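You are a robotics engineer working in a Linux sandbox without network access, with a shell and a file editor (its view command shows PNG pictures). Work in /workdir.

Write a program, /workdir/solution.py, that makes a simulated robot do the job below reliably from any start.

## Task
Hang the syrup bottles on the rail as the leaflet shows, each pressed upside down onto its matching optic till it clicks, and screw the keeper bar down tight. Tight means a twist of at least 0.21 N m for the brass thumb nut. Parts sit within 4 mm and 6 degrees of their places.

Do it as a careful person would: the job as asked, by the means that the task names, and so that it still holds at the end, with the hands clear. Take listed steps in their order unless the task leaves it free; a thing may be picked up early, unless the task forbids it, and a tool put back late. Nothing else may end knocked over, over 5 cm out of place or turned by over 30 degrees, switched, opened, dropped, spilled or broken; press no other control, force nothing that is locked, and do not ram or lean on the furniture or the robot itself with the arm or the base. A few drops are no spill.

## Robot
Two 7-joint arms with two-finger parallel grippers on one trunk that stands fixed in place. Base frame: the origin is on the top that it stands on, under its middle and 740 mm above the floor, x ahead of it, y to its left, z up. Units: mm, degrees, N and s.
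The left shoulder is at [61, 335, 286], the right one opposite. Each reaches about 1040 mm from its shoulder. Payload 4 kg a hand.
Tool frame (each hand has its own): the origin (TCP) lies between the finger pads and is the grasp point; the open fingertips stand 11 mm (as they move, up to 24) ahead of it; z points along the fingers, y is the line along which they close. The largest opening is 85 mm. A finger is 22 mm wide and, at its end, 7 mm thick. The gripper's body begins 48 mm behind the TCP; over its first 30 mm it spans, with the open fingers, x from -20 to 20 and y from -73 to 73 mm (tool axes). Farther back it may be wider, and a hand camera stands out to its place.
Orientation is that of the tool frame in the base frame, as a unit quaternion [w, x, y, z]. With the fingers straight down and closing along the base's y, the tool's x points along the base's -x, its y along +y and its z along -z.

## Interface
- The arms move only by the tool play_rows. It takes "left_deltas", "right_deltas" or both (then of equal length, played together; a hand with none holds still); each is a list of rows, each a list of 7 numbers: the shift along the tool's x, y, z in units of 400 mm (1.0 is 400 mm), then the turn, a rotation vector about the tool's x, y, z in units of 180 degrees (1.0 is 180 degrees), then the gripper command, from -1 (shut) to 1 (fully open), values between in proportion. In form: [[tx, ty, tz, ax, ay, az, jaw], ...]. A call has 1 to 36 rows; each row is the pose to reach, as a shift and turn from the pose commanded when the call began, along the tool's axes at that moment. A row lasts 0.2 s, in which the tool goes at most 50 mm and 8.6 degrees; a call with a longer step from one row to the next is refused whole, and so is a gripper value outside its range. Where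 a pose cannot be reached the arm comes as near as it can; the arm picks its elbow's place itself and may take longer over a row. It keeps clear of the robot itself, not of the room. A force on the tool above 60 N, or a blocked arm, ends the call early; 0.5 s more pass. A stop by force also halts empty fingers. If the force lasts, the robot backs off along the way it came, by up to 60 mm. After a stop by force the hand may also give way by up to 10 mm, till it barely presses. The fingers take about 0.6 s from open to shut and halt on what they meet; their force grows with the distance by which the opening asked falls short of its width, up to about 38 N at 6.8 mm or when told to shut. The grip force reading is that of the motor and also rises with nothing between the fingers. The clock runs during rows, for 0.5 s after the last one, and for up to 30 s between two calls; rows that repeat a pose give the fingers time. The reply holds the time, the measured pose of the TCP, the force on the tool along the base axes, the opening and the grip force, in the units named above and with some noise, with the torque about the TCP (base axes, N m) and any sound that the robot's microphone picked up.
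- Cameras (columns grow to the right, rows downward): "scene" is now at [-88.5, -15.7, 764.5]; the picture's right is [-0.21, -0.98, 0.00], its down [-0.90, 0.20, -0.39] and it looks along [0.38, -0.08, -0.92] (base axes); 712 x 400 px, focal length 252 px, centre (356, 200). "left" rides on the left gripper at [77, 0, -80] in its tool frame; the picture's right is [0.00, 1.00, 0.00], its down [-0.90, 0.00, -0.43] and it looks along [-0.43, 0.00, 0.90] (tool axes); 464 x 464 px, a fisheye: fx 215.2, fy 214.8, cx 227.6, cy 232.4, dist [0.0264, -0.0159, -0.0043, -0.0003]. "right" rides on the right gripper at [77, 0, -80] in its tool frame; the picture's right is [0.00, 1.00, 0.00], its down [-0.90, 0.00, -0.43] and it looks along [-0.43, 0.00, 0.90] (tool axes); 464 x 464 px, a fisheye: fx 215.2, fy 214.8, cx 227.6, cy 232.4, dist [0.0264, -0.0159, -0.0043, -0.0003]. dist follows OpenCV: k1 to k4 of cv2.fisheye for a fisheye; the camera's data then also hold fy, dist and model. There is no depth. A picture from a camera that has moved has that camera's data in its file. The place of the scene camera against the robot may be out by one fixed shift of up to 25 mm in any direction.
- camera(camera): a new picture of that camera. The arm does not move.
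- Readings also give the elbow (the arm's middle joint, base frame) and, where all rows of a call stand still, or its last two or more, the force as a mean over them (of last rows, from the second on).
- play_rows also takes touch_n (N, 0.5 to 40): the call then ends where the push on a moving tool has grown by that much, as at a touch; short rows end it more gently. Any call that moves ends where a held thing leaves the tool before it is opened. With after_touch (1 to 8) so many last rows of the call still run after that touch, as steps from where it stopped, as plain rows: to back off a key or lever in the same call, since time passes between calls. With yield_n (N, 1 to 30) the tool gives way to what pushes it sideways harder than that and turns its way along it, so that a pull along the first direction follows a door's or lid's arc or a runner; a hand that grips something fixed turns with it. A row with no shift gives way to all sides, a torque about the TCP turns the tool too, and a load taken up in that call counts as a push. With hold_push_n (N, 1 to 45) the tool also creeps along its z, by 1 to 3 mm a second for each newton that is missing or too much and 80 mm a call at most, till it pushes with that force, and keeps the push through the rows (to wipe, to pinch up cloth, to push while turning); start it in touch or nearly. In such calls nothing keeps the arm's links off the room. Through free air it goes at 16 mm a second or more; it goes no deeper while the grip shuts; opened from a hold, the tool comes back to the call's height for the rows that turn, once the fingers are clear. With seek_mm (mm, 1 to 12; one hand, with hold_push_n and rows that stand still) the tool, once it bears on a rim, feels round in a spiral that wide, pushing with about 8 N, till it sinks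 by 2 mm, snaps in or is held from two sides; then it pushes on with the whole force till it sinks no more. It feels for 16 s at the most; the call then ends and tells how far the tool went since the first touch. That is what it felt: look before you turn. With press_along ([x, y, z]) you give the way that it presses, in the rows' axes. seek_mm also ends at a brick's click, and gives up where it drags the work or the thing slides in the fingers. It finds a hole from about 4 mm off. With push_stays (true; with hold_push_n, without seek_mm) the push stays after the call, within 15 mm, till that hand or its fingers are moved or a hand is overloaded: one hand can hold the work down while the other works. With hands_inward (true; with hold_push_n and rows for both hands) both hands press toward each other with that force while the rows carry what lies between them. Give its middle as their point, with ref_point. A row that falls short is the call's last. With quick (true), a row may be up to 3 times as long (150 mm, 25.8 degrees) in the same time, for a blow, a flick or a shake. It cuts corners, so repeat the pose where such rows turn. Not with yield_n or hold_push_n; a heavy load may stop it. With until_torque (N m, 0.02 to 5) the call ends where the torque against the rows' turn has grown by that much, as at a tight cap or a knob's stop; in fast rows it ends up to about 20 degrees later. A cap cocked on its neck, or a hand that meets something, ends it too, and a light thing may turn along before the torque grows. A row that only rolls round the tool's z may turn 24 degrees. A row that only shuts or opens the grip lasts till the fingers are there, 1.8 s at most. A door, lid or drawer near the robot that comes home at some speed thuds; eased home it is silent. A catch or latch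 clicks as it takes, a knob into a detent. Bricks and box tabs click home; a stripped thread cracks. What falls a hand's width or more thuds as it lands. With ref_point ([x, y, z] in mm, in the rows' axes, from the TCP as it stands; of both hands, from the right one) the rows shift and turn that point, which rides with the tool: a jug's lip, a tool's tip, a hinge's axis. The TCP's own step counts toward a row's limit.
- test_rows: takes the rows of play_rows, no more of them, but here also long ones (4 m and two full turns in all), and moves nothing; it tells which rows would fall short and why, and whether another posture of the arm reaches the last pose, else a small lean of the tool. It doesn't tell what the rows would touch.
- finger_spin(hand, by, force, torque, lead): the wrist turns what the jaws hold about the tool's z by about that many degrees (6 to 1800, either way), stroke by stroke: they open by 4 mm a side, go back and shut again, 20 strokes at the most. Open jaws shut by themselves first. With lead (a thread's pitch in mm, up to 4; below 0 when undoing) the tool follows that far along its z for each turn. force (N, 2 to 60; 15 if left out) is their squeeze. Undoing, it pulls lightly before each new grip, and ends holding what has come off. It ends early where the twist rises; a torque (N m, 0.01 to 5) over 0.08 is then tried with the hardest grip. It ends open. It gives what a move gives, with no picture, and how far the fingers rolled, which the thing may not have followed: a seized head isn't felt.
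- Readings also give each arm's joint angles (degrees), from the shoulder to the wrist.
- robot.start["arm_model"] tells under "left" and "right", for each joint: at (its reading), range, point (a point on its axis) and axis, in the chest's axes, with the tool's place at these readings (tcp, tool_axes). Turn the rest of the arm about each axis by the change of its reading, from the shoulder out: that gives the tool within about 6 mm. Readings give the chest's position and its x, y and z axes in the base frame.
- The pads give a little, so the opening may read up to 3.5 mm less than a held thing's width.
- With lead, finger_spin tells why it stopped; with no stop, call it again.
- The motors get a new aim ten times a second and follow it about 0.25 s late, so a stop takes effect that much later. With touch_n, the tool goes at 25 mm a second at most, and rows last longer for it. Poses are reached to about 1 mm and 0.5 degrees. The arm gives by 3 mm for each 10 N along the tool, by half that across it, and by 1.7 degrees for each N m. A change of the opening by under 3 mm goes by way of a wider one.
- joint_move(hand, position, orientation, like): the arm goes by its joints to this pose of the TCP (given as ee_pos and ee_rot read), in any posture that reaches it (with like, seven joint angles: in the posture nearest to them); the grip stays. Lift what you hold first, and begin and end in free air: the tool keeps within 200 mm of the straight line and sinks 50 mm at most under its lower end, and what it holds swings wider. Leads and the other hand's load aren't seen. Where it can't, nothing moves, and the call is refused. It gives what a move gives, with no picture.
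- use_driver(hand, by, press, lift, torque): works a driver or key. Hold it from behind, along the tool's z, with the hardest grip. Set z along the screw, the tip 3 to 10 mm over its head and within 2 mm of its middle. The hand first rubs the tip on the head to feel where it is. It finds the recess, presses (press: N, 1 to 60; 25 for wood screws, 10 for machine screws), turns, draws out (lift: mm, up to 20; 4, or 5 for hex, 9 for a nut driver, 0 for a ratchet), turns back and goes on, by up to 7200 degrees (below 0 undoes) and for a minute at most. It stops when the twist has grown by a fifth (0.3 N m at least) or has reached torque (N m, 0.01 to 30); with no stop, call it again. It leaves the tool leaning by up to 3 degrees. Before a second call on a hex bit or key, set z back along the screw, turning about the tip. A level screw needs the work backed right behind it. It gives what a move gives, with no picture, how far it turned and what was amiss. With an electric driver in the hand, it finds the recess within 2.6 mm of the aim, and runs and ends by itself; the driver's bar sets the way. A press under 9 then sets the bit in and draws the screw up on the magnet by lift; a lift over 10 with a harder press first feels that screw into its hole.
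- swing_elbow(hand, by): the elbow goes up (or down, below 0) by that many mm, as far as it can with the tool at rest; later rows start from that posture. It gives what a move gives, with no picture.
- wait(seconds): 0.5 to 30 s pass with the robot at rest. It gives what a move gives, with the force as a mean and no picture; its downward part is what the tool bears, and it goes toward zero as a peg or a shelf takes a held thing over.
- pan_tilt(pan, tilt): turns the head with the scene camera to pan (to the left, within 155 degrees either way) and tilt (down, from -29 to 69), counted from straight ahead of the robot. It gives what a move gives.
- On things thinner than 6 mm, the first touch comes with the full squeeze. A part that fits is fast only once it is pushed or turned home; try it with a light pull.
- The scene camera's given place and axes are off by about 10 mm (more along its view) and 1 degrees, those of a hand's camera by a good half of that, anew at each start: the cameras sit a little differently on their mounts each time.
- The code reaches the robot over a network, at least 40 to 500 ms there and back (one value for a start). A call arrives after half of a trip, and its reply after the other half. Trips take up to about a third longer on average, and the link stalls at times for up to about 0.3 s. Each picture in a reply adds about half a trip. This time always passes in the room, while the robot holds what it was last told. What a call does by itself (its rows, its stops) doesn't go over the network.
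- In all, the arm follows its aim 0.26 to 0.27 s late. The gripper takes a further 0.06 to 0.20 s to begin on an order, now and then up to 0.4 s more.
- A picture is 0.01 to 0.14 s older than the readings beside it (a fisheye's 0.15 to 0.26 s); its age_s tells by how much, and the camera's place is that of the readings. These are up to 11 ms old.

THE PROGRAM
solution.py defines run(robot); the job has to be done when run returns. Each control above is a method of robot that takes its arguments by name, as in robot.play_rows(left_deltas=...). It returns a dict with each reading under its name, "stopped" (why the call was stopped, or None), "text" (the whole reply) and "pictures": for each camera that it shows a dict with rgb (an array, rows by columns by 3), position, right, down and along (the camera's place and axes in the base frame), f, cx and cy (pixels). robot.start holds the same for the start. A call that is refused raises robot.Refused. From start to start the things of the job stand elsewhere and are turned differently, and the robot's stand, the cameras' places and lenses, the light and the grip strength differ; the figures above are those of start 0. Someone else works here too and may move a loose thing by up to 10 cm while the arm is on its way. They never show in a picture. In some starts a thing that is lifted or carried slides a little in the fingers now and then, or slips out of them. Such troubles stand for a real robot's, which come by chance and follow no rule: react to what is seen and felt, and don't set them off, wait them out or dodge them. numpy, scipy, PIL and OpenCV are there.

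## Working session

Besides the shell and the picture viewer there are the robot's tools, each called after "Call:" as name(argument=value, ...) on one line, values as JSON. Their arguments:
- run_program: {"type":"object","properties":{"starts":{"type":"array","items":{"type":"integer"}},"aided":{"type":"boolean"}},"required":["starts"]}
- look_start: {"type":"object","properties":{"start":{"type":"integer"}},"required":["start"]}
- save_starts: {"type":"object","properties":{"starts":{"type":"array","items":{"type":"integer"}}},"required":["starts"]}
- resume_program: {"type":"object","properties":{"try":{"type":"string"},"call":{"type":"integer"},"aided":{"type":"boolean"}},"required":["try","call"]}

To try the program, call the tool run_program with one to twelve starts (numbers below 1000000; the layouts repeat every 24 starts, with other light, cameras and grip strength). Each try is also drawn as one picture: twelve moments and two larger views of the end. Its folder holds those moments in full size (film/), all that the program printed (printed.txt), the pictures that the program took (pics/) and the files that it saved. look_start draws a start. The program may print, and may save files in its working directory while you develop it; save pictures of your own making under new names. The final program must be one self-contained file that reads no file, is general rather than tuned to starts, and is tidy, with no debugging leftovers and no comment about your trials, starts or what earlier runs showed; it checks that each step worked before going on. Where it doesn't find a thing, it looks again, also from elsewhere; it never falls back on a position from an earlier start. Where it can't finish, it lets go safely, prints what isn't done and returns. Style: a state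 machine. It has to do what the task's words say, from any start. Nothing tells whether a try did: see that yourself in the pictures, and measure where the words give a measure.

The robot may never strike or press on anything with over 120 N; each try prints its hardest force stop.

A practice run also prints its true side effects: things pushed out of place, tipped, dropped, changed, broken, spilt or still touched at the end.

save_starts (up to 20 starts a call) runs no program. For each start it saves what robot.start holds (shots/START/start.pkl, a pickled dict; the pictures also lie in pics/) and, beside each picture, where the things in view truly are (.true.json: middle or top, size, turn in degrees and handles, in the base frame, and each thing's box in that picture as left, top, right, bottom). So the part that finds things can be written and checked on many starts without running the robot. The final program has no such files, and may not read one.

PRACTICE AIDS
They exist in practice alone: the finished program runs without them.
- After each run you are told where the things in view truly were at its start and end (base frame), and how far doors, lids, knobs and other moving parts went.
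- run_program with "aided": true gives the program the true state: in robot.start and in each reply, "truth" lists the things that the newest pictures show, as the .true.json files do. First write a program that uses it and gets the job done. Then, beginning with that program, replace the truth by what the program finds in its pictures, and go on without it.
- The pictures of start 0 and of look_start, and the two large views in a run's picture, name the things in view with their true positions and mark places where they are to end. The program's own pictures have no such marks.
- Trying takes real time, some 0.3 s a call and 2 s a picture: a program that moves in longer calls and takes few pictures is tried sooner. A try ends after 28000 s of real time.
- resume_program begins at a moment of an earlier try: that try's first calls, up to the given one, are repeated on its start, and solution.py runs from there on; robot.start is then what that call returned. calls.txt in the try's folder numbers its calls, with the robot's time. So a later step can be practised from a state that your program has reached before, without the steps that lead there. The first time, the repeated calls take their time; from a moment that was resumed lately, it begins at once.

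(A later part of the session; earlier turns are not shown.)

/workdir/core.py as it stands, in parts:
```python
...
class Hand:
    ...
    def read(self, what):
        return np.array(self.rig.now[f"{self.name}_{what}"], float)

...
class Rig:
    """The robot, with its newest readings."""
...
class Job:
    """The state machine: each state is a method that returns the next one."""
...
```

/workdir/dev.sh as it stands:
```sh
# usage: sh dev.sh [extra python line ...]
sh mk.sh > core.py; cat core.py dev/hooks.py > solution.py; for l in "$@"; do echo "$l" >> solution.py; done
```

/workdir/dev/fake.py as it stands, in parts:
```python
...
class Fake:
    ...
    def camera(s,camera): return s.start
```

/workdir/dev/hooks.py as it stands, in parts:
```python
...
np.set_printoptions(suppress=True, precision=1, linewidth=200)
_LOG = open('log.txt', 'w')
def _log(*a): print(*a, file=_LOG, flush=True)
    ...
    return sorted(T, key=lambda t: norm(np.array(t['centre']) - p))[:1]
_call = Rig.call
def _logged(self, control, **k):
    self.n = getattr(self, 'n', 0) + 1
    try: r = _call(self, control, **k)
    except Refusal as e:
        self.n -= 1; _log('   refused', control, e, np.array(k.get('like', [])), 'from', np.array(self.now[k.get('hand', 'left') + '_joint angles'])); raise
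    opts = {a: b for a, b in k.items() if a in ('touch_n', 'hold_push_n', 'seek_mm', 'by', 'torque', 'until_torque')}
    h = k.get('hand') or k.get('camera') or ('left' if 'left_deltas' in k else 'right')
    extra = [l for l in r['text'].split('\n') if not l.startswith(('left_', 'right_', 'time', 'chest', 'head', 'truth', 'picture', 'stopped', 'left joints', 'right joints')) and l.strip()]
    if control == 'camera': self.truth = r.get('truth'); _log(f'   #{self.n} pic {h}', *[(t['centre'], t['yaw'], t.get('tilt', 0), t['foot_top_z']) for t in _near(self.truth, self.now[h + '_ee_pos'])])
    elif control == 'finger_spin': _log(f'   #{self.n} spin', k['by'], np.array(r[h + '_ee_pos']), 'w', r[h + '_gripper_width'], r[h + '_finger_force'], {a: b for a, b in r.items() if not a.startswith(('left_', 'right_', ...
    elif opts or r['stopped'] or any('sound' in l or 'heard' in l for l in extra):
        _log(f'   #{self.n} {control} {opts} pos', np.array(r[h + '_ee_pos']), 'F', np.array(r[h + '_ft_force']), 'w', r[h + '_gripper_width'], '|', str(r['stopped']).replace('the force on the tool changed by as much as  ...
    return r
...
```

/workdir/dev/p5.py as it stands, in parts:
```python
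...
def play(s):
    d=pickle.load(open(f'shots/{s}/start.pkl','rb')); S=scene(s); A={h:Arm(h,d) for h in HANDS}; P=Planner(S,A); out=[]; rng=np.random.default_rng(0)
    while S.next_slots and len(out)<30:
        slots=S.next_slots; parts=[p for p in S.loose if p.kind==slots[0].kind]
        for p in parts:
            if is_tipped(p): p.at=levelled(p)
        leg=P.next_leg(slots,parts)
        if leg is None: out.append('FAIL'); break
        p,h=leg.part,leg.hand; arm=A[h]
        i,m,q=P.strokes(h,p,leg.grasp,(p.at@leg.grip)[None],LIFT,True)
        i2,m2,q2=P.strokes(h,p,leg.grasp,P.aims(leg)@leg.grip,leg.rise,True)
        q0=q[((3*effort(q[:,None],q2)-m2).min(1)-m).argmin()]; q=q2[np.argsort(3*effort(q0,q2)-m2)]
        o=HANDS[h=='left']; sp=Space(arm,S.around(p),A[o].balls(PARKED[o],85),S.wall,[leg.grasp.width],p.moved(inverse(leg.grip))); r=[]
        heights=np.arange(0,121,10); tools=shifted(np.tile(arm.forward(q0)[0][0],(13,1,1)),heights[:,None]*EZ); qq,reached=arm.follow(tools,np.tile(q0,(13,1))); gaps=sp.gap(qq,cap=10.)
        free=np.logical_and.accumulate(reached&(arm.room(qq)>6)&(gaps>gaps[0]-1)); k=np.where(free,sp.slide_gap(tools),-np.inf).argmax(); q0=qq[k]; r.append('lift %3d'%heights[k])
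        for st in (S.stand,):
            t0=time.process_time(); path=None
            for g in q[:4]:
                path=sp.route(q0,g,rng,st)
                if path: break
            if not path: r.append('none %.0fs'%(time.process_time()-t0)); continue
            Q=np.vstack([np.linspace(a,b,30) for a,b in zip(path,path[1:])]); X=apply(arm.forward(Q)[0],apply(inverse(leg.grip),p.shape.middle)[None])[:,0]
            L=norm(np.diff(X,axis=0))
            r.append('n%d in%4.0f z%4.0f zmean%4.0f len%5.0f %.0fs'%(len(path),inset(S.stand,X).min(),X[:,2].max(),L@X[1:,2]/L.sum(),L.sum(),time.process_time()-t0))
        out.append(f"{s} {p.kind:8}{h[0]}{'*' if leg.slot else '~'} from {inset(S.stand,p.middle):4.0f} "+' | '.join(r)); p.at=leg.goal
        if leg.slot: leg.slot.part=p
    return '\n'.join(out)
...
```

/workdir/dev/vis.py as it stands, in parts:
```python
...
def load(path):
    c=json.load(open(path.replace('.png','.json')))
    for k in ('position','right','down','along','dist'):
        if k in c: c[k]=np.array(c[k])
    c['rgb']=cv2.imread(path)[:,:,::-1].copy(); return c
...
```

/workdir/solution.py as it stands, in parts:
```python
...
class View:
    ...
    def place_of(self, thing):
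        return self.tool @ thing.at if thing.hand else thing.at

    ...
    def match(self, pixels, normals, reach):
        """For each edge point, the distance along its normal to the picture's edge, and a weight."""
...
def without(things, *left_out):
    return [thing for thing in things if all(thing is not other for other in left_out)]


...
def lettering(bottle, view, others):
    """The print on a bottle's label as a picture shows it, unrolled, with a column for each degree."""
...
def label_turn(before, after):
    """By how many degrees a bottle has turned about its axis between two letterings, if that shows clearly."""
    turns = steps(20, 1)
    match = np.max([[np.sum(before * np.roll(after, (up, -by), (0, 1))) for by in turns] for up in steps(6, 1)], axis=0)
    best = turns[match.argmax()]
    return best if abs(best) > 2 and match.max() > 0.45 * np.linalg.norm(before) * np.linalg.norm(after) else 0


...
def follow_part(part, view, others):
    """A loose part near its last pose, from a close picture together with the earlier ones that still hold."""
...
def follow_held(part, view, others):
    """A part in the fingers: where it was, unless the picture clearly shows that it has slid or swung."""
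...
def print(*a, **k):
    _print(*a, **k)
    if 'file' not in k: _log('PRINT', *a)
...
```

```bash
cd /workdir; cat src/p_job* src/z_run*
```

```text
SURVEY = [("right", (310, -290, 335), 180), ("right", (290, -620, 335), 180), ("right", (210, -570, 340), 90),
          ("left", (310, -70, 335), 180), ("left", (290, 210, 335), 180), ("left", (200, 90, 340), -90)]
SWEEP = [(x, y, 30) for x in (140, -80) for y in (0, 280, -280, 520, -520)]
KIT = ([(kind, colour) for kind in ("bottle", "optic") for colour in COLOURS]
       + [("bar", None)] + [("bracket", None)] * 3 + [("nut", None)] * 2 + [("sleeve", None)] * 2)
PRESS = {"bracket": 15, "optic": 12, "bottle": 15, "sleeve": 10, "bar": 8, "nut": 8}
WIGGLE = np.sin(np.linspace(0, 2 * np.pi, 18))[:, None]
TOO_DEEP, TIGHT = 9.0, 0.3
MOST_SETBACKS = 30


class GiveUp(Exception):
    """The job cannot be finished."""


class Job:
    """The state machine: each state is a method that returns the next one."""

    def __init__(self, robot):
        self.rig, self.scene = Rig(robot), Scene()
        self.planner = Planner(self.scene, {name: hand.arm for name, hand in self.rig.hands.items()})
        self.pilot = Pilot(self.rig, self.scene, self.planner)
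        self.missing = [Thing(kind, SHAPES[kind], None, colour) for kind, colour in KIT]
        self.views, self.labelled, self.empty_places, self.doubted = [], [], [], []
        self.leg = self.hand = self.home = None
        self.misses, self.setbacks, self.ending = 0, 0, False

    def run(self):
        state = self.survey
        while state:
            try:
                state = state()
            except Exception as trouble:
                print(f"Trouble: {trouble}.")
                self.setbacks += 1
                self.ending |= isinstance(trouble, GiveUp) or self.setbacks > MOST_SETBACKS
                state = self.recover if self.setbacks <= MOST_SETBACKS + 8 else self.let_go

    # Finding things

    def survey(self):
        """Look over the whole table, and find the stand, the leaflet and the parts."""
        scene = self.scene
        self.views = [hand.view(self.rig.robot.start["pictures"][name]) for name, hand in self.rig.hands.items()]
        for view in self.views:
            rough_calibration(view)
        for aside in ((0, 0, 0), (50, -60, 20), (-30, 70, 20)):
            for name, position, heading in SURVEY:
                self.views.append(self.pilot.look_from(self.pilot.engage(name), grip(np.add(position, aside), heading, 0, 0)))
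            if self.find_fixtures():
                break
        if not scene.stand:
            raise GiveUp("the stand was not found")
        for part in list(self.missing):
            found, merit_found = find(part, self.views, scene.things, scene.free_ground)
            if merit_found > LIKELY:
                self.enlist(part, found)
        calibrate(self.views, [scene.stand] + [part for part in scene.parts if part.kind != "bar"], scene.things)
        self.pilot.unseen = []
        return self.search

    def find_fixtures(self):
        """Take the stand and the leaflet into the scene. Returns whether both were found."""
        scene = self.scene
        if not scene.stand:
            stand, merit_found = find_stand(self.views, scene.things)
            if merit_found < PRESENT:
                return False
            calibrate(self.views, [stand], scene.things)
            scene.set_stand(stand, read_labels(stand, self.views))
        leaflet, merit_found = find_leaflet(self.views, scene.things)
        scene.fixtures += [leaflet] * (merit_found > PRESENT)
        return merit_found > PRESENT

    def enlist(self, part, found):
        """Count a missing part as found."""
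        scene = self.scene
        self.missing.remove(part)
        scene.parts.append(found)
        if part.kind == "bar" and all(thing.kind != "rest" for thing in scene.fixtures):
            rest, merit_found = find_rest(found, self.views, scene.things)
            scene.fixtures += [rest] * (merit_found > FAINT)

    def lose(self, part, views):
        """Count a part as missing; only these pictures are still true."""
        for slot in self.scene.slots:
            slot.part = None if slot.part is part else slot.part
        self.scene.parts.remove(part)
        self.missing.append(part)
        self.views = views

    def search(self):
        """Look for a missing part: close up wherever there is a hint of it, and else all over the table."""
        if self.ending or not self.missing + self.doubted:
            return self.choose
        if self.doubted:
            return self.inspect
        scene, part, seats = self.scene, self.missing[0], []
        sweep, best = list(apply(scene.stand.at, SWEEP)), (None, PRESENT)
        allowed = scene.free_ground & (sum(norm((GROUND - place)[..., :2]) < 25 for place in self.empty_places) < 2)
        if part.at is not None:
            last, seats = np.r_[part.middle[:2], 30], [scene.seat(slot, hung=True) for slot in scene.slots_for(part)]
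            over_seats = [apply(place, part.shape.middle) for place in seats if norm((place[:3, 3] - last)[:2]) < 60]
            sweep = [*over_seats, last, *sorted(sweep, key=lambda point: norm(point - last))]
        sweep, aims = itertools.cycle(sweep), []
        for _ in range(20):
            found, merit_found = find(part, self.views, scene.things, allowed, True, seats) if self.views else (None, 0)
            close = merit_found > FAINT and close_ups(found, self.views, scene.things)
            best = max(best, (found, merit_found * (close > 1)), key=BY_MERIT)
            if best[1] > LIKELY:
                break
            spent = merit_found > FAINT and (close > 2 or sum(norm(aim - found.middle) < 25 for aim in aims) > 2)
            if spent:
                allowed = allowed & (norm((GROUND - found.middle)[..., :2]) > 25)
                seats = [place for place in seats if norm((place - found.at)[:3, 3]) > 55]
            point, distance = (found.middle, 210) if merit_found > FAINT and not spent else (next(sweep), 280)
            aims.append(point)
            with contextlib.suppress(Refusal):
                self.views.append(self.pilot.look_at(point, distance, (-20, 0, 20), novelty(point, self.views)))
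        if best[0] is None:
            raise GiveUp(f"the {part} was not found")
        self.enlist(part, best[0])
        return self.search

    def track(self, part, view):
        """Correct a loose part's pose by a new picture. Returns whether it is still where it was."""
        others = without(self.scene.things, part)
        found, merit_found = follow_part(part, view, others)
        if merit_found < SURE:
            around = self.scene.free_ground & (norm((GROUND - part.middle)[..., :2]) < 140)
            other, merit_other = find(part, [view], others, around)
            if merit_other > max(LIKELY, merit_found + 0.05) and norm(other.middle - found.middle) > 4:
                merit_found = 0.0
        if merit_found > PRESENT:
            part.at, part.views = found.at, found.views
            return True
        print(f"The {part} is not where it was.")
        self.lose(part, [view])
        return False

    def read_label(self):
        """Look at a bottle from the side until it is clear which way its label faces."""
        bottle = self.leg.part
        point, views, facings = apply(bottle.at, (0, 0, 60)), [], []
        while len(views) < 5 and (len(facings) < 2 or angle_between(*facings[-2:]) > 5):
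            edges, new = turn(EZ, [-LABEL_ARC, LABEL_ARC]) @ bottle.at[:3, 0], novelty(point, views)
            views.append(self.pilot.look_at(point, 230, (-25, -10), lambda ways: 60 * (ways @ edges.T).max(1) + new(ways)))
            if not self.track(bottle, views[-1]):
                return self.search
            others = without(self.scene.things, bottle)
            turned, clarity = turn_to_label(bottle, views[-1:], others)
            if clarity > 0.4:
                seen = bottle.moved(turned)
                fit({seen: ON_TABLE}, views[-1:], others)
                facings.append(seen.at[:3, 0])
            bottle.at = turned if clarity > 0.4 else turn_to_label(bottle, views, others)[0]
        if facings:
            x, y, _ = np.sum(facings[-2:], axis=0)
            bottle.at = upright(*bottle.at[:3, 3], np.degrees(np.arctan2(y, x)))
        self.labelled.append(bottle)
        return self.choose

    # Taking a part up

    def choose(self):
        """Decide on the next carry."""
        slots = self.scene.next_slots
        if self.ending or not slots:
            return self.finish
        parts = [part for part in self.scene.loose if part.kind == slots[0].kind]
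        leg = self.planner.next_leg(slots, parts) or next(filter(None, map(self.planner.make_room, parts)), None)
        self.leg = leg
        if leg is None:
            self.empty_places.append(parts[-1].middle)
            self.lose(parts[-1], [])
            raise Setback(f"no hand can bring the {parts[-1]} to its place")
        if leg.part.kind == "bottle" and leg.slot and not is_fallen(leg.part) and leg.part not in self.labelled:
            return self.read_label
        return self.approach

    def approach(self):
        """Bring the open hand before the part, and see that the part is still there."""
        leg, part = self.leg, self.leg.part
        hand = self.hand = self.pilot.engage(leg.hand)
        hand.open_to(leg.grasp.opening)
        planned = part.at @ leg.grip
        self.pilot.go_to_take(leg)
        view = hand.picture()
        if not self.track(part, view):
            return self.search
        if part.kind == "bottle" and leg.slot:
            leg.lettering = lettering(part, view, self.scene.things)
        change = untwist(inverse(planned) @ part.at @ leg.grip)
        return self.choose if norm(change[:3]) > 8 or norm(change[3:]) > 8 else self.reach

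    def reach(self):
        """Bring the fingers round the part."""
        part, hand = self.leg.part, self.hand
        tool = part.at @ self.leg.grip
        self.views, part.views = [], []
        hand.move(tool @ pose(-0.7 * BACK * EZ))
        hand.step(inverse(hand.tool) @ tool, touch_n=5)
        if norm(hand.tool[:3, 3] - tool[:3, 3]) > 4:
            raise Setback(f"the fingers met something on their way to the {part}")
        return self.level if is_tipped(part) else self.grasp

    def level(self):
        """Push a bar that leans on its rest away from it, so that it comes to lie flat."""
        hand, bar = self.hand, self.leg.part
        downhill, flat = unit(bar.at[:3, 2] * [1, 1, 0]), levelled(bar)
        hand.shift(26 * downhill, pace=3, touch_n=12)
        hand.shift(-10 * downhill, pace=4)
        bar.at = shifted(flat, 13 * downhill - flat[2, 3] * EZ)
        return self.release

    def grasp(self):
        """Take the part, and lift it unless it already stands on its seat."""
        leg, hand, part = self.leg, self.hand, self.leg.part
        hand.open_to(0)
        if not hand.grips(leg.grasp.width):
            self.empty_places += [part.middle] * (not hand.loaded)
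            self.lose(part, [])
            raise Setback(f"the fingers did not close on the {part}")
        on_seat, self.home = self.scene.slot_under(part), shifted(hand.tool, (leg.goal - part.at)[2, 3] * EZ)
        offset = untwist(inverse(hand.tool) @ part.at @ leg.grip)
        part.at, part.hand, part.slack = twist(offset * [1, 0, 1, 0, 1, 0]) @ inverse(leg.grip), hand.name, 0.0
        self.labelled, self.misses, self.rig.sounds = without(self.labelled, part), 0, ""
        if on_seat:
            return self.press
        hand.move(shifted(hand.tool, LIFT * EZ))
        return self.carry

    def carry(self):
        """Bring the part over its goal."""
        self.pilot.go_to_put(self.leg)
        return self.align if self.leg.slot else self.set_down

    # Putting it down

    def look_at_load(self):
        """Take a picture, and correct by it how the part sits in the fingers."""
        leg, hand, part = self.leg, self.hand, self.leg.part
        view, others = hand.picture(), without(self.scene.things, part)
        if not hand.loaded:
            raise Setback(f"the fingers no longer hold the {part}")
        found, merit_found = follow_held(part, view, others)
        sure = hand.grips(leg.grasp.width)
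        if not sure or merit_found < PRESENT and not part.slack:
            other, merit_other = find_held(part, view, others, hand.gape)
            if merit_other > max(PRESENT, merit_found + 0.1):
                found, sure = other, False
        part.at = found.at
        if leg.lettering is not None:
            part.at = part.at @ upright(0, 0, 0, label_turn(leg.lettering, lettering(part, view, others)))
        slide = untwist(part.at @ leg.grip)
        if not sure or (norm(slide[:3]) > 7 or norm(slide[3:]) > 5) and not part.slack:
            leg.adopt(hand.gape, sure)
            raise Setback(f"the {part} has slid in the fingers")
        return view

    def set_down(self):
        """Lower the part until it touches the table."""
        leg, hand, part = self.leg, self.hand, self.leg.part
        self.look_at_load()
        tool = leg.goal @ (leg.grip if part.slack else inverse(part.at))
        hand.move(shifted(tool, (leg.rise - 10) * EZ), pace=15, touch_n=10)
        touched = hand.shift(-(leg.rise + 5 + part.slack) * EZ, pace=4, touch_n=3)
        off = (hand.tool - tool)[:3, 3]
        if not hand.loaded or not part.slack and (not touched or off[2] > 9):
            leg.adopt(hand.gape, sure=False)
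            raise Setback(f"the {part} did not come to stand on the table")
        part.at, part.hand = shifted(leg.goal, off * [1, 1, 0]), None
        return self.release

    def sight(self):
        """Where the tool must be for the held part to sit in its slot, from a picture of both."""
        leg, view, goal = self.leg, self.look_at_load(), self.leg.goal
        held = leg.part.moved(leg.part.at)
        if held.kind in MATES:
            support = leg.slot.below.part
            seen, mate = support.moved(support.at), apply(goal, MATES[held.kind])
            fit({held: AS_SEEN, seen: IN_PLACE}, [view], without(self.scene.things, leg.part, support))
            goal = shifted(goal, apply(seen.at @ inverse(support.at), mate) - mate)
        return goal @ inverse(held.at)

    def align(self):
        """Bring the part just over its seat."""
        self.hand.move(shifted(self.sight(), (OVERLAP[self.leg.part.kind] + 9) * self.leg.up), pace=10, touch_n=10)
        return self.insert

    def proud(self):
        """How far the tool stands above the place where its part is home; for a nut, where its thread begins."""
        return (self.hand.tool - self.home)[:3, 3] @ self.leg.up - THREAD_LENGTH * (self.leg.part.kind == "nut")

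    def insert(self):
        """Lower the part onto its seat, feeling for the way in if it stands up on a rim."""
        hand, kind, up = self.hand, self.leg.part.kind, self.leg.up
        self.home, self.rig.sounds = self.sight(), ""
        free = hand.home_in(shifted(self.home, (OVERLAP[kind] + 2) * up), 4, 0.15 if kind == "bar" else 0.4)
        if kind in MATES and not free:
            self.leg.adopt(hand.gape, sure=False)
            return self.back_out
        hand.shift(-(OVERLAP[kind] + TOO_DEEP + 5) * up, pace=3, touch_n=4)
        if hand.loaded and self.proud() > max(OVERLAP[kind] - 10, 3):
            hand.press(PRESS[kind], -up, seek_mm=4)
        return self.press

    def press(self):
        """Press the part home: straight at first, then with a wiggle, or harder for a bottle's click."""
        leg, hand, kind = self.leg, self.hand, self.leg.part.kind
        wiggle = np.vstack([2.5 * WIGGLE * leg.goal[:3, 0], 1.5 * WIGGLE * leg.goal[:3, 1]])
        firm = 35 if kind == "bottle" else PRESS[kind]
        deepest = 4 if kind == "nut" else TOO_DEEP
        for force, path, limit in ((PRESS[kind], AT_REST, deepest), (firm, AT_REST, 4), (firm, wiggle, 4)):
            if not hand.loaded or self.proud() < -limit:
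                leg.adopt(hand.gape, sure=False)
                break
            hand.press(force, -leg.up, path)
            allowed = 3 if kind != "bottle" or self.clicked() else 1.5 if force == firm else -deepest
            if hand.grips(leg.grasp.width) and -deepest < self.proud() < allowed:
                return self.screw if kind == "nut" else self.seated
        return self.seated if self.clicked() else self.back_out

    def clicked(self):
        """Whether the held bottle has snapped onto its optic, which would now come off along with it."""
        return self.leg.part.kind == "bottle" and any(sound in self.rig.sounds for sound in ("snap", "click"))

    def screw(self):
        """Run the nut down its stud until it is tight on the bar; if it does not get there, run it off again."""
        hand, way = self.hand, self.proud() + THREAD_LENGTH
        gone, stopped = hand.spin(1, TIGHT, 2 * THREAD_LENGTH)
        if "torque asked" in stopped and gone > way - 2.5:
            return self.seated
        hand.spin(-1, 2 * TIGHT, min(gone + THREAD_LENGTH - way, THREAD_LENGTH) + THREAD_PITCH)
        return self.back_out

    def back_out(self):
        """Draw the part off a seat on which it has not gone home."""
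        leg, hand = self.leg, self.hand
        hand.shift((leg.rise - (hand.tool - self.home)[:3, 3] @ leg.up) * leg.up, pace=5, touch_n=20)
        raise Setback(f"the {leg.part} did not go home")

    def seated(self):
        """Count the part as home."""
        leg = self.leg
        leg.part.at, leg.part.hand, leg.slot.part = self.scene.seat(leg.slot, hung=True), None, leg.part
        self.doubted = [*without(self.doubted, leg.slot.below), leg.slot]
        return self.release

    def release(self):
        """Open the fingers and draw back."""
        leg, hand = self.leg, self.hand
        hand.open_to(leg.grasp.opening)
        hand.move(hand.tool @ pose(-BACK * EZ), pace=15)
        self.views = [hand.picture()]
        return self.inspect if leg.slot else self.settle

    def settle(self):
        """See that the part lies as it was put; after a rough carry, find anew how it lies."""
        if self.leg.rough:
            self.lose(self.leg.part, self.views)
        else:
            self.track(self.leg.part, self.views[0])
        return self.search

    def inspect(self):
        """See that a part sits in its slot, from more than one place if the first one leaves a doubt."""
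        slot = self.doubted.pop()
        if slot.part is None:
            return self.search
        part, others = slot.part, without(self.scene.things, slot.part)
        views = [view for view in self.views[-1:] if sharpness(part.middle, view, others) > 0.5]
        while not views or seated_merit(part, views[-1], others) < PRESENT:
            if len(views) == 3:
                print(f"The {part} has not stayed in its place.")
                self.lose(part, self.views)
                self.doubted += filter(None, [slot.below])
                break
            views.append(self.pilot.look_at(part.middle, 200, (-25, -10, 5), novelty(part.middle, views)))
            self.views.append(views[-1])
        return self.search

    # Setbacks, and the end

    def recover(self):
        """Go on from a setback: with the load if there is one, or else get the empty hand clear and look about."""
        leg, hand = self.leg, self.hand
        if leg and leg.part.hand:
            self.doubted = self.scene.topmost
            if hand.loaded:
                return self.retry
        self.leg = None
        if leg and leg.part.hand:
            print(f"The {leg.part} has left the fingers.")
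            leg.part.at, leg.part.hand = hand.tool @ leg.part.at, None
            self.lose(leg.part, [])
        elif leg:
            self.planner.failures.append((leg.hand, leg.part.at @ leg.grip))
        if leg and hand and hand.name == leg.hand:
            hand.open_to(max(hand.opening, leg.grasp.opening))
            self.pilot.withdraw(hand)
        return self.survey if self.pilot.unseen and not self.ending else self.search

    def retry(self):
        """Carry the load to its slot once more, or put it aside if that has little promise."""
        leg, hand = self.leg, self.hand
        self.look_at_load()
        self.misses += 1
        if self.misses > 2 or self.ending or not (leg.slot and leg.grasp.seats):
            self.planner.failures.append((hand.name, leg.goal @ leg.grip))
            self.leg = self.planner.put_aside(leg, hand.tool[:3, 3]) or leg
        return self.carry

    def finish(self):
        """Take both hands clear of the work."""
        self.leg, self.ending = None, True
        for hand in self.rig.hands.values():
            self.pilot.park(hand)
        return self.report

    def let_go(self):
        """The last resort: lower any load until something bears it, and open the fingers."""
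        for hand in self.rig.hands.values():
            if hand.loaded:
                with contextlib.suppress(Setback):
                    hand.shift(-hand.tool[2, 3] * EZ, pace=10, touch_n=3)
                    hand.open_to(min(hand.width + 20, FULL_OPENING))
                    hand.step(pose(-BACK * EZ), pace=10, touch_n=8)
        return self.report

    def report(self):
        undone = [str(slot) for slot in self.scene.slots if slot.part is None] if self.scene.slots else ["everything"]
        print("Not done: " + ", ".join(undone) + "." if undone else "Done: the bottles hang, and both nuts are tight.")
def run(robot):
    Job(robot).run()
```

```bash
cd /workdir; diff -r src_030 src
```

```text
diff -r src_030/c_view.py src/c_view.py
36c36
<     """What is learnt of a hand's camera: how it sits off its mount, how its arm's readings are off, the table's hue."""
---
>     """What is learnt of a hand's camera."""
39c39,43
<         self.hand, self.mount, self.offset, self.table_hue = hand, np.eye(4), np.zeros(3), -0.28
---
>         self.hand = hand
>         self.mount = np.eye(4)  # how it sits off its mount
>         self.stray = np.zeros(3)  # how the place that its pictures give lies off the mount
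>         self.offset = np.zeros(3)  # how its arm's readings are off
>         self.table_hue = -0.28
60c64
<         self.given = pose(picture["position"], Rotation.from_matrix(axes).as_matrix())
---
>         self.given = pose(picture["position"], Rotation.from_matrix(axes).as_matrix()) @ pose(-camera.stray)
diff -r src_030/i_find.py src/i_find.py
172a173,179
> def either_way_up(nut, views, others, margin=0.0):
>     """A nut as it is, or turned over if its collar then accounts for more of the pictures by this margin."""
>     moves, freedom = (lattice((3, 1), (0, 1), (3, 1)), IN_FINGERS) if nut.hand else (lattice((6, 1.5), (6, 1.5)), ON_TABLE)
>     over, _ = best_of(nut, views, others, [([nut.at @ pose(NUT_HEIGHT * EZ, OVERTURNED)], moves)], freedom)
>     return over if explained(over, views, others) > explained(nut, views, others) + margin else nut
> 
> 
234a242,259
> def lettering(bottle, view, others):
>     """The print on a bottle's label as a picture shows it, unrolled, with a column for each degree."""
>     normals, heights, at = turn(EZ, steps(76, 1)) @ EX, np.arange(32, 70, 0.5), view.place_of(bottle)
>     points = apply(at, (24.4 * normals + heights[:, None, None] * EZ).reshape(-1, 3))
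>     facing = np.sum(unit(view.eye[:3, 3] - points).reshape(len(heights), -1, 3) * (normals @ at[:3, :3].T), -1)
>     seen = view.in_sight(points, view.blockers(bottle, others)).reshape(facing.shape) * ramp(facing, 0.15, 0.4)
>     grey = np.log(sample(np.float32(view.rgb).mean(2), view.project(points)) + 8).reshape(facing.shape)
>     return seen * (cv2.blur(grey, (3, 5)) - cv2.blur(grey, (21, 5)))
> 
> 
> def label_turn(before, after):
>     """By how many degrees a bottle has turned about its axis between two letterings, if that shows clearly."""
>     turns = steps(20, 1)
>     match = np.max([[np.sum(before * np.roll(after, (up, -by), (0, 1))) for by in turns] for up in steps(6, 1)], axis=0)
>     best = turns[match.argmax()]
>     return best if abs(best) > 2 and match.max() > 0.45 * np.linalg.norm(before) * np.linalg.norm(after) else 0
> 
> 
268,269c293,294
<     if anyhow and part.kind == "bracket" and merit_found > PRESENT:
<         found = which_way_up(found, found.views, others)
---
>     if anyhow and part.kind in ("bracket", "nut") and merit_found > PRESENT:
>         found = (which_way_up if part.kind == "bracket" else either_way_up)(found, found.views, others)
319a345,346
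>     if part.kind == "nut":
>         found = either_way_up(found, [view], others, 2)
335c362,363
<     return max(options, key=BY_MERIT)
---
>     found, merit_found = max(options, key=BY_MERIT)
>     return either_way_up(found, [view], others, 15) if part.kind == "nut" else found, merit_found
diff -r src_030/l_planner.py src/l_planner.py
11c11
<         self.rough = bool(part.hand) or is_fallen(part)
---
>         self.rough, self.lettering = bool(part.hand) or is_fallen(part), None
diff -r src_030/m_rig.py src/m_rig.py
18a19,20
>         stray = (inverse(self.tool @ MOUNT) @ self.view(rig.robot.start["pictures"][name]).given)[:3, 3]
>         self.camera.stray = stray * (np.abs(stray) > 1.3)
73,74c75,76
<         if stopped or norm((self.tool - goal)[:3, 3]) > 8:
<             raise Setback(f"the {self.name} hand was stopped: {stopped or 'it cannot get there'}")
---
>         if stopped:
>             raise Setback(f"the {self.name} hand was stopped: {stopped}")
85a88,89
>         if norm((self.tool - goal)[:2, 3]) > 5:
>             raise Setback(f"the {self.name} hand cannot get over the seat")
diff -r src_030/p_job.py src/p_job.py
188c188,189
<         if not self.track(part, hand.picture()):
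---
>         view = hand.picture()
>         if not self.track(part, view):
189a191,192
>         if part.kind == "bottle" and leg.slot:
>             leg.lettering = lettering(part, view, self.scene.things)
249a253,254
>         if leg.lettering is not None:
>             part.at = part.at @ upright(0, 0, 0, label_turn(leg.lettering, lettering(part, view, others)))
308,309c313,315
<         for force, path, deepest in ((PRESS[kind], AT_REST, TOO_DEEP), (firm, AT_REST, 4), (firm, wiggle, 4)):
<             if not hand.loaded or self.proud() < -deepest:
---
>         deepest = 4 if kind == "nut" else TOO_DEEP
>         for force, path, limit in ((PRESS[kind], AT_REST, deepest), (firm, AT_REST, 4), (firm, wiggle, 4)):
>             if not hand.loaded or self.proud() < -limit:
313,315c319,320
<             clicked = "snap" in self.rig.sounds or "click" in self.rig.sounds
<             allowed = 3 if kind != "bottle" or clicked else 1.5 if force == firm else -99
<             if hand.grips(leg.grasp.width) and -TOO_DEEP < self.proud() < allowed:
---
>             allowed = 3 if kind != "bottle" or self.clicked() else 1.5 if force == firm else -deepest
>             if hand.grips(leg.grasp.width) and -deepest < self.proud() < allowed:
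317c322,326
<         return self.back_out
---
>         return self.seated if self.clicked() else self.back_out
> 
>     def clicked(self):
>         """Whether the held bottle has snapped onto its optic, which would now come off along with it."""
>         return self.leg.part.kind == "bottle" and any(sound in self.rig.sounds for sound in ("snap", "click"))
```

```bash
cd /workdir; cat src/m_rig.py src/n_pilot.py; cat dev/ld.py; cat dev/c7.py; ls runs | tail -20
```

```text
AT_REST = np.zeros((10, 3))


class Setback(Exception):
    """A step did not work out; the job takes stock and tries again."""


class Refusal(Setback):
    """There is no way to make a move; nothing was touched."""


class Hand:
    """One arm with its gripper and camera: what it reads, and the calls that move it."""

    def __init__(self, name, rig):
        self.name, self.rig, self.arm = name, rig, Arm(name, rig.robot.start)
        self.camera, self.opening = Camera(name), FULL_OPENING
        self.bias = np.zeros(3)
        stray = (inverse(self.tool @ MOUNT) @ self.view(rig.robot.start["pictures"][name]).given)[:3, 3]
        self.camera.stray = stray * (np.abs(stray) > 1.3)

    def read(self, what):
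        return np.array(self.rig.now[f"{self.name}_{what}"], float)

    @property
    def joints(self):
        return self.read("joint angles")

    @property
    def width(self):
        return float(self.read("gripper_width"))

    @property
    def gape(self):
        """The distance between the pads' faces, which give a little under a grip."""
        return self.width + (1.5 if self.opening == 0 else 0.0)

    @property
    def tool(self):
        return pose(self.read("ee_pos") + self.bias, Rotation.from_quat(np.roll(self.read("ee_rot"), -1)).as_matrix())

    @property
    def loaded(self):
        return self.opening == 0 and self.width > 3

    def grips(self, width):
        return self.opening == 0 and abs(self.width - width) <= 3.5

    def view(self, picture):
        return View(picture, self.camera, gripper(self.name, self.gape))

    def picture(self):
        self.rig.call("wait", seconds=0.5)
        view = self.view(self.rig.call("camera", camera=self.name)["pictures"][self.name])
        self.bias = view.tool[:3, 3] - self.read("ee_pos")
        return view

    def play(self, ways, **options):
        """Play rows of shifts (mm) and turns (degrees) along the tool's axes. Returns why it stopped, if it did."""
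        rows = [[*(way / np.repeat([400, 180], 3)).tolist(), self.opening / 42.5 - 1] for way in ways]
        return self.rig.call("play_rows", **{f"{self.name}_deltas": rows}, **options)["stopped"]

    def step(self, change, pace=25.0, rest=0, **options):
        """Move straight by change (a pose in the tool's frame), pace mm a row."""
        way = untwist(change)
        count = int(np.clip(max(norm(way[:3]) / pace, norm(way[3:]) / min(7.0, pace / 2)) + 1, 1, 36 - rest))
        return self.play(np.r_[np.arange(1, count + 1) / count, np.ones(rest)][:, None] * way, **options)

    def shift(self, by, **options):
        return self.step(pose(np.asarray(by, float) @ self.tool[:3, :3]), **options)

    def move(self, goal, **options):
        """Move through free air to a pose."""
        stopped = self.step(inverse(self.tool) @ goal, **options)
        if stopped:
            raise Setback(f"the {self.name} hand was stopped: {stopped}")

    def home_in(self, goal, drop, askew):
        """Sink by stages to a pose from drop mm over it, taking out what the arm misses. Returns whether the way was free."""
        borne = self.read("ft_force")[2]
        for left in (drop, 0.66 * drop, 0.33 * drop, 0, 0, 0, 0):
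            miss = untwist(inverse(self.tool) @ shifted(goal, left * EZ))
            if left == 0 and norm((self.tool - goal)[:2, 3]) < 0.3 and norm(miss[:3]) < 1 and norm(miss[3:]) < askew:
                break
            self.move(shifted(goal, left * EZ), pace=10, rest=1, touch_n=10)
            if self.read("ft_force")[2] > borne + 5:
                return False
        if norm((self.tool - goal)[:2, 3]) > 5:
            raise Setback(f"the {self.name} hand cannot get over the seat")
        return True

    def open_to(self, opening):
        if opening != self.opening:
            self.opening = opening
            self.step(np.eye(4), rest=1)

    def press(self, force, down, path=AT_REST, **options):
        """Push along down with this force, while the tool goes through the shifts of path (base axes)."""
        axes = self.tool[:3, :3]
        return self.play(np.hstack([path @ axes, 0 * path]), hold_push_n=force, press_along=(down @ axes).tolist(), **options)

    def spin(self, way, torque, most):
        """Turn a nut on (way 1) or off (-1), by most mm of its thread. Returns how far it went, and why it stopped."""
        gone, stopped = 0.0, None
        while not stopped and gone < most:
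            by = float(np.clip(360 * (most - gone) / THREAD_PITCH, 90, 1800))
            reply = self.rig.call("finger_spin", hand=self.name, by=way * by, lead=way * THREAD_PITCH, torque=torque)
            gone, stopped = gone + max(abs(reply.get("fingers rolled", 0)), 30) / 360 * THREAD_PITCH, reply["stopped"]
        self.opening = 0 if self.read("finger_force") > 5 else self.width
        return gone, stopped or ""

    def swing(self, goal):
        """Go straight through joint space, in stretches short enough to leave the arm no choice."""
        start, width = self.joints, self.width
        count = int((np.abs(goal - start) / [45, 35, 45, 45, 60, 45, 100]).max()) + 1
        for posture in np.linspace(start, goal, count + 1)[1:]:
            stopped = self.stride(posture)
            if stopped:
                raise Setback(f"the {self.name} arm was stopped: {stopped}")
            if self.opening == 0 and not self.grips(width):
                raise Setback(f"the {self.name} hand's load has shifted")

    def stride(self, posture, halvings=2):
        """Go to a posture nearby: by halves if that is refused, and the last bit by rows. Returns why it stopped."""
        tool = self.arm.forward(posture)[0][0]
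        quaternion = np.roll(Rotation.from_matrix(tool[:3, :3]).as_quat(), 1)
        try:
            return self.rig.call("joint_move", hand=self.name, position=tool[:3, 3].tolist(),
                                 orientation=quaternion.tolist(), like=posture.tolist())["stopped"]
        except Refusal:
            if halvings:
                return self.stride((self.joints + posture) / 2, halvings - 1) or self.stride(posture, halvings - 1)
            rest = untwist(inverse(self.tool) @ tool)
            if norm(rest[:3]) > 40 or norm(rest[3:]) > 15 or posture[5] * self.joints[5] < 15 ** 2:
                raise
            return self.step(twist(rest), pace=10, touch_n=8)


class Rig:
    """The robot, with its newest readings."""

    def __init__(self, robot):
        self.robot, self.now, self.sounds = robot, robot.start, ""
        self.hands = {name: Hand(name, self) for name in HANDS}

    def call(self, control, **arguments):
        try:
            reply = getattr(self.robot, control)(**arguments)
        except self.robot.Refused as refusal:
            raise Refusal(f"{control} was refused: {refusal}") from refusal
        self.sounds += "".join(line for line in reply["text"].splitlines() if line.startswith("heard"))
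        if "left_ee_pos" in reply:
            self.now = reply
        return reply

    def other(self, hand):
        return self.hands[HANDS[hand.name == HANDS[0]]]
HEADROOM = 180.0


def novelty(point, views):
    """A rating of the directions from a point, by how far they lie from those of these views."""
    seen = unit(np.array([view.eye[:3, 3] for view in views] + [point - EZ]) - point)
    return lambda ways: angle_between(ways[:, None], seen).min(1).clip(0, 45)


def effort(start, goal):
    """How much it takes to go from one posture to another."""
    return np.abs(goal - start) @ [1, 1, 1, 1, 0.6, 0.6, 0.3] / 60


class Pilot:
    """Takes the arms through free space, one at a time, with the other one parked."""

    def __init__(self, rig, scene, planner):
        self.rig, self.scene, self.planner = rig, scene, planner
        self.rng = np.random.default_rng(0)
        self.unseen = [Thing("unseen", make_solid(((-400, 520), (-900, 450), (0, 255))), np.eye(4))]

    def space(self, hand):
        other = self.rig.other(hand)
        load = next((part for part in self.scene.parts if part.hand == hand.name), None)
        return Space(hand.arm, self.scene.around() + self.unseen,
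                     other.arm.balls(other.joints, other.width), self.scene.wall, [max(hand.width, hand.opening)], load)

    def travel(self, hand, postures):
        """Go to the first of these postures to which there is a way; with a load, over the table if that can be done."""
        trials = itertools.product([self.scene.stand] * hand.loaded + [None], (4 * list(postures))[:4])
        paths = (self.space(hand).route(hand.joints, posture, self.rng, stand) for stand, posture in trials)
        for path in itertools.islice(filter(None, paths), 3):
            with contextlib.suppress(Refusal):
                for waypoint in path[1:]:
                    hand.swing(waypoint)
                return
        raise Refusal(f"the {hand.name} arm has no way to its goal")

    def park(self, hand):
        posture = np.r_[PARKED[hand.name][:6], np.clip(hand.joints[6], -120, 120)]
        if np.abs(hand.joints - posture)[:6].max() > 10:
            self.travel(hand, [posture])

    def engage(self, name):
        hand = self.rig.hands[name]
        self.park(self.rig.other(hand))
        return hand

    def withdraw(self, hand):
        """Draw an empty hand back, or else up, if that leads into the clear."""
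        space, share = self.space(hand), np.linspace(0.3, 1, 4)[:, None]
        ways = (-BACK * hand.tool[:3, 2], BACK * EZ)
        gaps = [space.hand_gap(shifted(np.tile(hand.tool, (4, 1, 1)), share * way), cap=10.0).min() for way in ways]
        if max(gaps) >= min(0, space.hand_gap(hand.tool[None])[0]):
            hand.shift(ways[int(gaps[1] > gaps[0] + 2)], pace=10, touch_n=8)

    def lift_clear(self, hand):
        """Lift a load straight up until there is room under it, as far as the arm is free to."""
        space, heights = self.space(hand), np.arange(0, 121, 10)
        tools = shifted(np.tile(hand.tool, (len(heights), 1, 1)), heights[:, None] * EZ)
        q, reached = hand.arm.follow(tools, np.tile(hand.joints, (len(heights), 1)))
        gaps = space.gap(q, cap=10.0)
        free = np.logical_and.accumulate(reached & (hand.arm.room(q) > 6) & (gaps > gaps[0] - 1))
        height = heights[np.where(free, space.slide_gap(tools), -np.inf).argmax()]
        if height:
            hand.shift(height * EZ, pace=15, touch_n=8)

    def enter(self, leg, tools, rise, placing, onward=None):
        """Go to the entry of the best stroke to one of these tool poses, and return that pose's index.

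        Given the merits and postures of the strokes that may come next, a short way there counts too.
        """
        hand = self.rig.hands[leg.hand]
        index, merit, postures = self.planner.strokes(leg.hand, leg.part, leg.grasp, tools, rise, placing)
        if not len(index):
            raise Setback(f"the {hand.name} hand has no room for the {leg.part}")
        cost = (3 if placing else 1) * effort(hand.joints, postures) - merit
        if onward and len(onward[0]):
            cost += (3 * effort(postures[:, None], onward[1]) - onward[0]).min(1)
        best = np.argsort(cost)
        best = best[index[best] == index[best[0]]]
        self.travel(hand, postures[best])
        return index[best[0]]

    def go_to_take(self, leg):
        _, *onward = self.planner.strokes(leg.hand, leg.part, leg.grasp, self.planner.aims(leg) @ leg.grip, leg.rise, True)
        self.enter(leg, (leg.part.at @ leg.grip)[None], LIFT, False, onward)

    def go_to_put(self, leg):
        goals = self.planner.aims(leg)
        self.lift_clear(self.rig.hands[leg.hand])
        leg.goal = goals[self.enter(leg, goals @ leg.grip, leg.rise, True)]

    def look_from(self, hand, tool):
        """A picture from this tool pose."""
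        postures, _ = hand.arm.postures(tool[None])
        postures = postures[(hand.arm.room(postures) > 8) & (self.space(hand).gap(postures) > 15)]
        self.travel(hand, postures[np.argsort(effort(hand.joints, postures))])
        return hand.picture()

    def look_at(self, point, distance, leans, worth):
        """A picture of a point from above the loose things; worth rates the directions from the point to the eye."""
        turns = np.array([grip((0, 0, 0), heading, lean, 0) for heading in range(0, 360, 20) for lean in leans])
        outward = -(turns @ MOUNT)[:, :3, 2]
        tools = shifted(turns, point + distance * outward - (turns @ MOUNT)[:, :3, 3])
        tools[:, 2, 3] = np.maximum(tools[:, 2, 3], HEADROOM + 15)
        eyes = (tools @ MOUNT)[:, :3, 3]
        around = point + lattice((20, 20), (20, 20))
        others = [t for t in self.scene.around() if clearance([t], point) > 5]
        clear = np.array([1 - np.any([t.shape.hides(apply(inverse(t.at), around), apply(inverse(t.at), eye))
                                      for t in others], axis=0).mean() for eye in eyes])
        value = worth(unit(eyes - point)) + 40 * clear
        options = []
        for hand in self.rig.hands.values():
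            space = self.planner.space(hand.name, [FULL_OPENING])
            index, merit, postures = rate_strokes(space, [tools])
            rating = value[index] + np.minimum(merit, 24) - effort(hand.joints, postures) - 30 * (space.gap(postures) < 20)
            options += [(rating[i], hand.name, postures[i]) for i in np.argsort(-rating)[:15:5]]
        for _, name, posture in sorted(options, key=operator.itemgetter(0), reverse=True):
            with contextlib.suppress(Refusal):
                hand = self.engage(name)
                hand.open_to(FULL_OPENING)
                self.travel(hand, [posture])
                return hand.picture()
        raise Refusal("no hand can look there")
from dev.dv import *
import re,os
def pics(run):
    P=sorted(glob.glob(f'runs/{run}/pics/*t.png'),key=lambda p:int(os.path.basename(p).split('_')[0])); P=[p for p in P if not os.path.basename(p).startswith('000')]
    N=sorted(int(re.findall(r'pic_(\d+)',f)[0]) for f in glob.glob(f'runs/{run}/pic_*.pkl'))
    return dict(zip(N[::-1],P[::-1])) if int(run[:3])<21 else dict(zip(N,P[len(P)-len(N):] if len(P)>len(N)+1 else P))
def load(run,n):
    d=pickle.load(open(f'runs/{run}/pic_{n}.pkl','rb')); c=Camera(d['hand']); c.mount,c.table_hue=d['mount'],d['hue']; c.offset=d.get('offset',np.zeros(3))
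    v=View(V.load(pics(run)[n]),c,gripper(d['hand'],d['gape']))
    T=[Thing(k,SHAPES[k],at,col,h) for k,at,col,h in d['things']]
    return v,robot_body()+T,(T[d['part']] if d['part'] is not None else None),d
def crop(v,t,w=70,h=None):
    c=v.project(apply(v.place_of(t),t.shape.middle)).astype(int); h=h or w
    x,y=np.clip(c[0]-w,0,464-2*w),np.clip(c[1]-h,0,464-2*h); return (x,y,x+2*w,y+2*h)
def pair(v,T,cr,s=3,gam=.55):
    return [draw(v,[],s,cr,gam,False),draw(v,T,s,cr,gam)]
def load2(run,n):
    v,T,p,d=load(run,n); f=f'dev/scenes/cal_{run}.pkl'
    if os.path.exists(f):
        C,sa=pickle.load(open(f,'rb')); v.camera.mount=C[v.hand][0]
    return v,T,p,d
def truth_of(p,d,v):
    m=apply(v.place_of(p),p.shape.middle); T=[t for t in d['truth'] or [] if p.kind in t['name']]
    return min(T,key=lambda t:norm(np.array(t['centre'])-m)) if T else None
from dev.ld import *
def lettering(bottle, view, others):
    normals, heights = turn(EZ, np.arange(-76, 77)) @ EX, np.arange(32, 70, 0.5)
    at = view.place_of(bottle)
    points = apply(at, (24.4 * normals + heights[:, None, None] * EZ).reshape(-1, 3))
    facing = np.sum(unit(view.eye[:3, 3] - points).reshape(len(heights), -1, 3) * (normals @ at[:3, :3].T), -1)
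    seen = view.in_sight(points, view.blockers(bottle, others)).reshape(facing.shape) * ramp(facing, 0.15, 0.4)
    grey = np.log(sample(np.float32(view.rgb).mean(2) + 8, view.project(points))).reshape(facing.shape)
    return seen * (cv2.blur(grey, (3, 5)) - cv2.blur(grey, (21, 5)))
def shift(a,b):
    S=np.array([[ (a*np.roll(b,(-j,-i),(0,1))).sum() for i in range(-15,16)] for j in range(-6,7)]).max(0)/(np.linalg.norm(a)*np.linalg.norm(b)+1e-9)
    return S.argmax()-15,S.max()
ims=[]
for run in sorted(os.listdir('runs')):
    if run[:3]!='030': continue
    L=open(f'runs/{run}/log.txt').read().split('\n'); cur=''; out=[]
    for l in L:
        if l.startswith('approach'):
            cur=re.sub(r'.*wall=\S+ ','',l).split(' z ')[0]; ref=None
            if cur.count('bottle')==2: out.append('\n   '+cur.split()[0])
        if l.startswith(('choose','read_label')): cur=''
        if re.match(r'\w+ #',l): st=l[:4]
        m=re.match(r'\s+#(\d+) pic',l)
        if m and cur.count('bottle')==2 and st!='sear':
            v,T,p,d=load(run,int(m[1])); P=[t for t in T if str(t)==cur.split()[0]+' bottle']
            if not P: continue
            O=without(T,P[0]); b=P[0]
            if b.hand: b=follow_held(b,v,O)[0]
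            else: b=best_of(b,[v],O,[([b.at],lattice((3,1),(3,1)))],(3,3,1,.3,.3,.01))[0]
            u=lettering(b,v,O)
            if run[-2:] in('88','87') and 'yellow' in cur: ims.append(V.up(np.dstack([np.uint8(np.clip(128+400*u,0,255))]*3),2))
            if ref is None: ref=u
            else: out.append(st+':%+d(%.2f)'%shift(ref,u))
    print(run,*out)
V.save('v/a.png',V.grid(ims,4))
025_start84
026_start84
027_start84
028_start5
028_start6
028_start7
028_start75
028_start76
028_start80
028_start84
029_start12
029_start5
030_start87
030_start88
030_start89
030_start90
030_start91
030_start92
030_start93
030_start95
```

```bash
cd /workdir; export OMP_NUM_THREADS=1 OPENBLAS_NUM_THREADS=1
python - <<'EOF'
import re
s=open('dev/hooks.py').read()
if 'WALL' not in s:
    s=s.replace("_LOG = open('log.txt', 'w')","_LOG = open('log.txt', 'w'); _T0 = _time.time(); WALL = 62 * 60")
    s=s.replace("    self.n = getattr(self, 'n', 0) + 1\n","    if _time.time() - _T0 > WALL: _log('PRINT WALL CUT'); raise _Cut()\n    self.n = getattr(self, 'n', 0) + 1\n")
    s=s.replace("_call = Rig.call\n","class _Cut(BaseException): pass\n_call = Rig.call\n")
    s+="""
def run(robot):
    try: Job(robot).run()
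    except _Cut: pass
"""
    open('dev/hooks.py','w').write(s)
EOF
sh dev.sh; cat dev/dv.py; grep -n "wall=" runs/030_start87/log.txt | sed -n '1p;$p'; ls -l --time-style=full-iso runs/030_start87 | head -5; ls shots
```

```text
from core import *
import dev.vis as V, glob, json, time, pickle
np.set_printoptions(suppress=True,precision=2,linewidth=170)
def cams(): return {h:Camera(h) for h in HANDS}
def lv(p,C,w=85.3):
    h='left' if 'left' in p else 'right'
    return View(V.load(p),C[h],gripper(h,w))
def draw(v,things,s=2,crop=None,gam=.8,pads=True):
    im=(255*(v.rgb/255)**gam).astype(np.uint8); x0,y0,x1,y1=crop or (0,0,464,464)
    im=np.ascontiguousarray(V.up(im[y0:y1,x0:x1],s))
    for t in list(things):
        if t.hand not in (None,v.hand) or not len(t.shape.points): continue
        _,px,_=v.edges(t,v.blockers(t,things),2000)
        for p in (px-[x0,y0]+.5)*s-.5:
            cv2.circle(im,(int(round(p[0]*16)),int(round(p[1]*16))),int(4+4*min(s,2)),(0,255,255) if t.kind!='gripper' else (255,0,255),-1,cv2.LINE_AA,4)
    return im
1:survey #0 t=0 cpu=1 wall=54:19
607:finish #616 t=1601 cpu=100 wall=29:07
total 2052
-rw-r--r-- 1 agent agent   13184 1970-01-01 00:00:00.000000000 +0000 calls.txt
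drwxr-xr-x 2 agent agent    4096 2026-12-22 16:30:15.904404412 +0000 film
-rw-r--r-- 1 agent agent 1483192 1970-01-01 00:00:00.000000000 +0000 film.png
-rw-r--r-- 1 agent agent   37590 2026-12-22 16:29:13.393510588 +0000 log.txt
0
1
10
11
12
13
14
15
16
17
18
19
2
20
21
22
23
3
4
5
6
7
76
8
81
9
90
92
95
```

```bash
cd /workdir; export OMP_NUM_THREADS=1 OPENBLAS_NUM_THREADS=1
cat > dev/sm.py <<'EOF'
from dev.ld import *
class R:
    class Refused(Exception): pass
for s in (0,76,90,92,95):
    r=R(); r.start=pickle.load(open(f'shots/{s}/start.pkl','rb'))
    j=Job(r); print(s,[h.camera.stray for h in j.rig.hands.values()])
for run in ('030_start88','030_start87'):
    L=open(f'runs/{run}/log.txt').read().split('\n'); cur=''; out=[]
    for l in L:
        if l.startswith('approach'):
            cur=re.sub(r'.*wall=\S+ ','',l).split(' z ')[0]; ref=None
            if cur.count('bottle')==2 or cur.count('nut')==2: out.append('\n   '+cur.split()[0])
        if l.startswith(('choose','read_label')): cur=''
        if re.match(r'\w+ #',l): st=l[:4]
        m=re.match(r'\s+#(\d+) pic',l)
        if m and cur.count('bottle')==2 and st in('appr','alig','inse'):
            v,T,p,d=load(run,int(m[1])); O=without(T,p)
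            b=follow_held(p,v,O)[0] if p.hand else follow_part(p,v,O)[0]
            p.at=b.at
            if st=='appr': ref=lettering(p,v,T)
            else: out.append(st+':%+d'%label_turn(ref,lettering(p,v,O)))
        if m and cur.count('nut')==2 and st in('appr','alig','inse'):
            v,T,p,d=load(run,int(m[1])); O=without(T,p); t=time.time()
            b,mm=follow_held(p,v,O) if p.hand else follow_part(p,v,O)
            out.append(st+': z %.1f m %.2f t %.1f'%(v.place_of(b)[2,2],mm,time.time()-t))
    print(run,*out)
EOF
timeout 300 python -m dev.sm; grep -n "WALL" solution.py; tail -5 solution.py
```

```text
0 [array([-0.,  0., -0.]), array([ 0.,  0., -0.])]
76 [array([ 0., -0.,  0.]), array([-0.,  0., -0.])]
90 [array([-0.  ,  0.  ,  5.72]), array([ 0.,  0., -0.])]
92 [array([-0.,  0.,  0.]), array([ 0., -0., -0.])]
95 [array([ 0.  , -0.  ,  3.14]), array([-0.,  0., -0.])]
030_start88 
   red alig:+0 inse:+0 
   yellow alig:-5 inse:-5 
   green alig:+0 inse:+0 
   nut appr: z 1.0 m 0.65 t 0.3 alig: z 1.0 m 0.76 t 0.2 inse: z 1.0 m 0.76 t 0.2 
   nut appr: z 1.0 m 0.61 t 0.3 alig: z 1.0 m 0.73 t 0.2 inse: z 1.0 m 0.75 t 0.2
030_start87 
   red alig:+0 inse:+0 
   yellow alig:+0 inse:+0 
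   green alig:+0 inse:+0 
   nut appr: z 1.0 m 0.64 t 0.3 alig: z 1.0 m 0.72 t 0.2 inse: z 1.0 m 0.74 t 0.2 
   nut appr: z 1.0 m 0.82 t 0.3 alig: z 1.0 m 0.80 t 0.2 inse: z 1.0 m 0.80 t 0.2
2660:_LOG = open('log.txt', 'w'); _T0 = _time.time(); WALL = 62 * 60
2670:    if _time.time() - _T0 > WALL: _log('PRINT WALL CUT'); raise _Cut()
_wrap('find_on_rail')

def run(robot):
    try: Job(robot).run()
    except _Cut: pass
```

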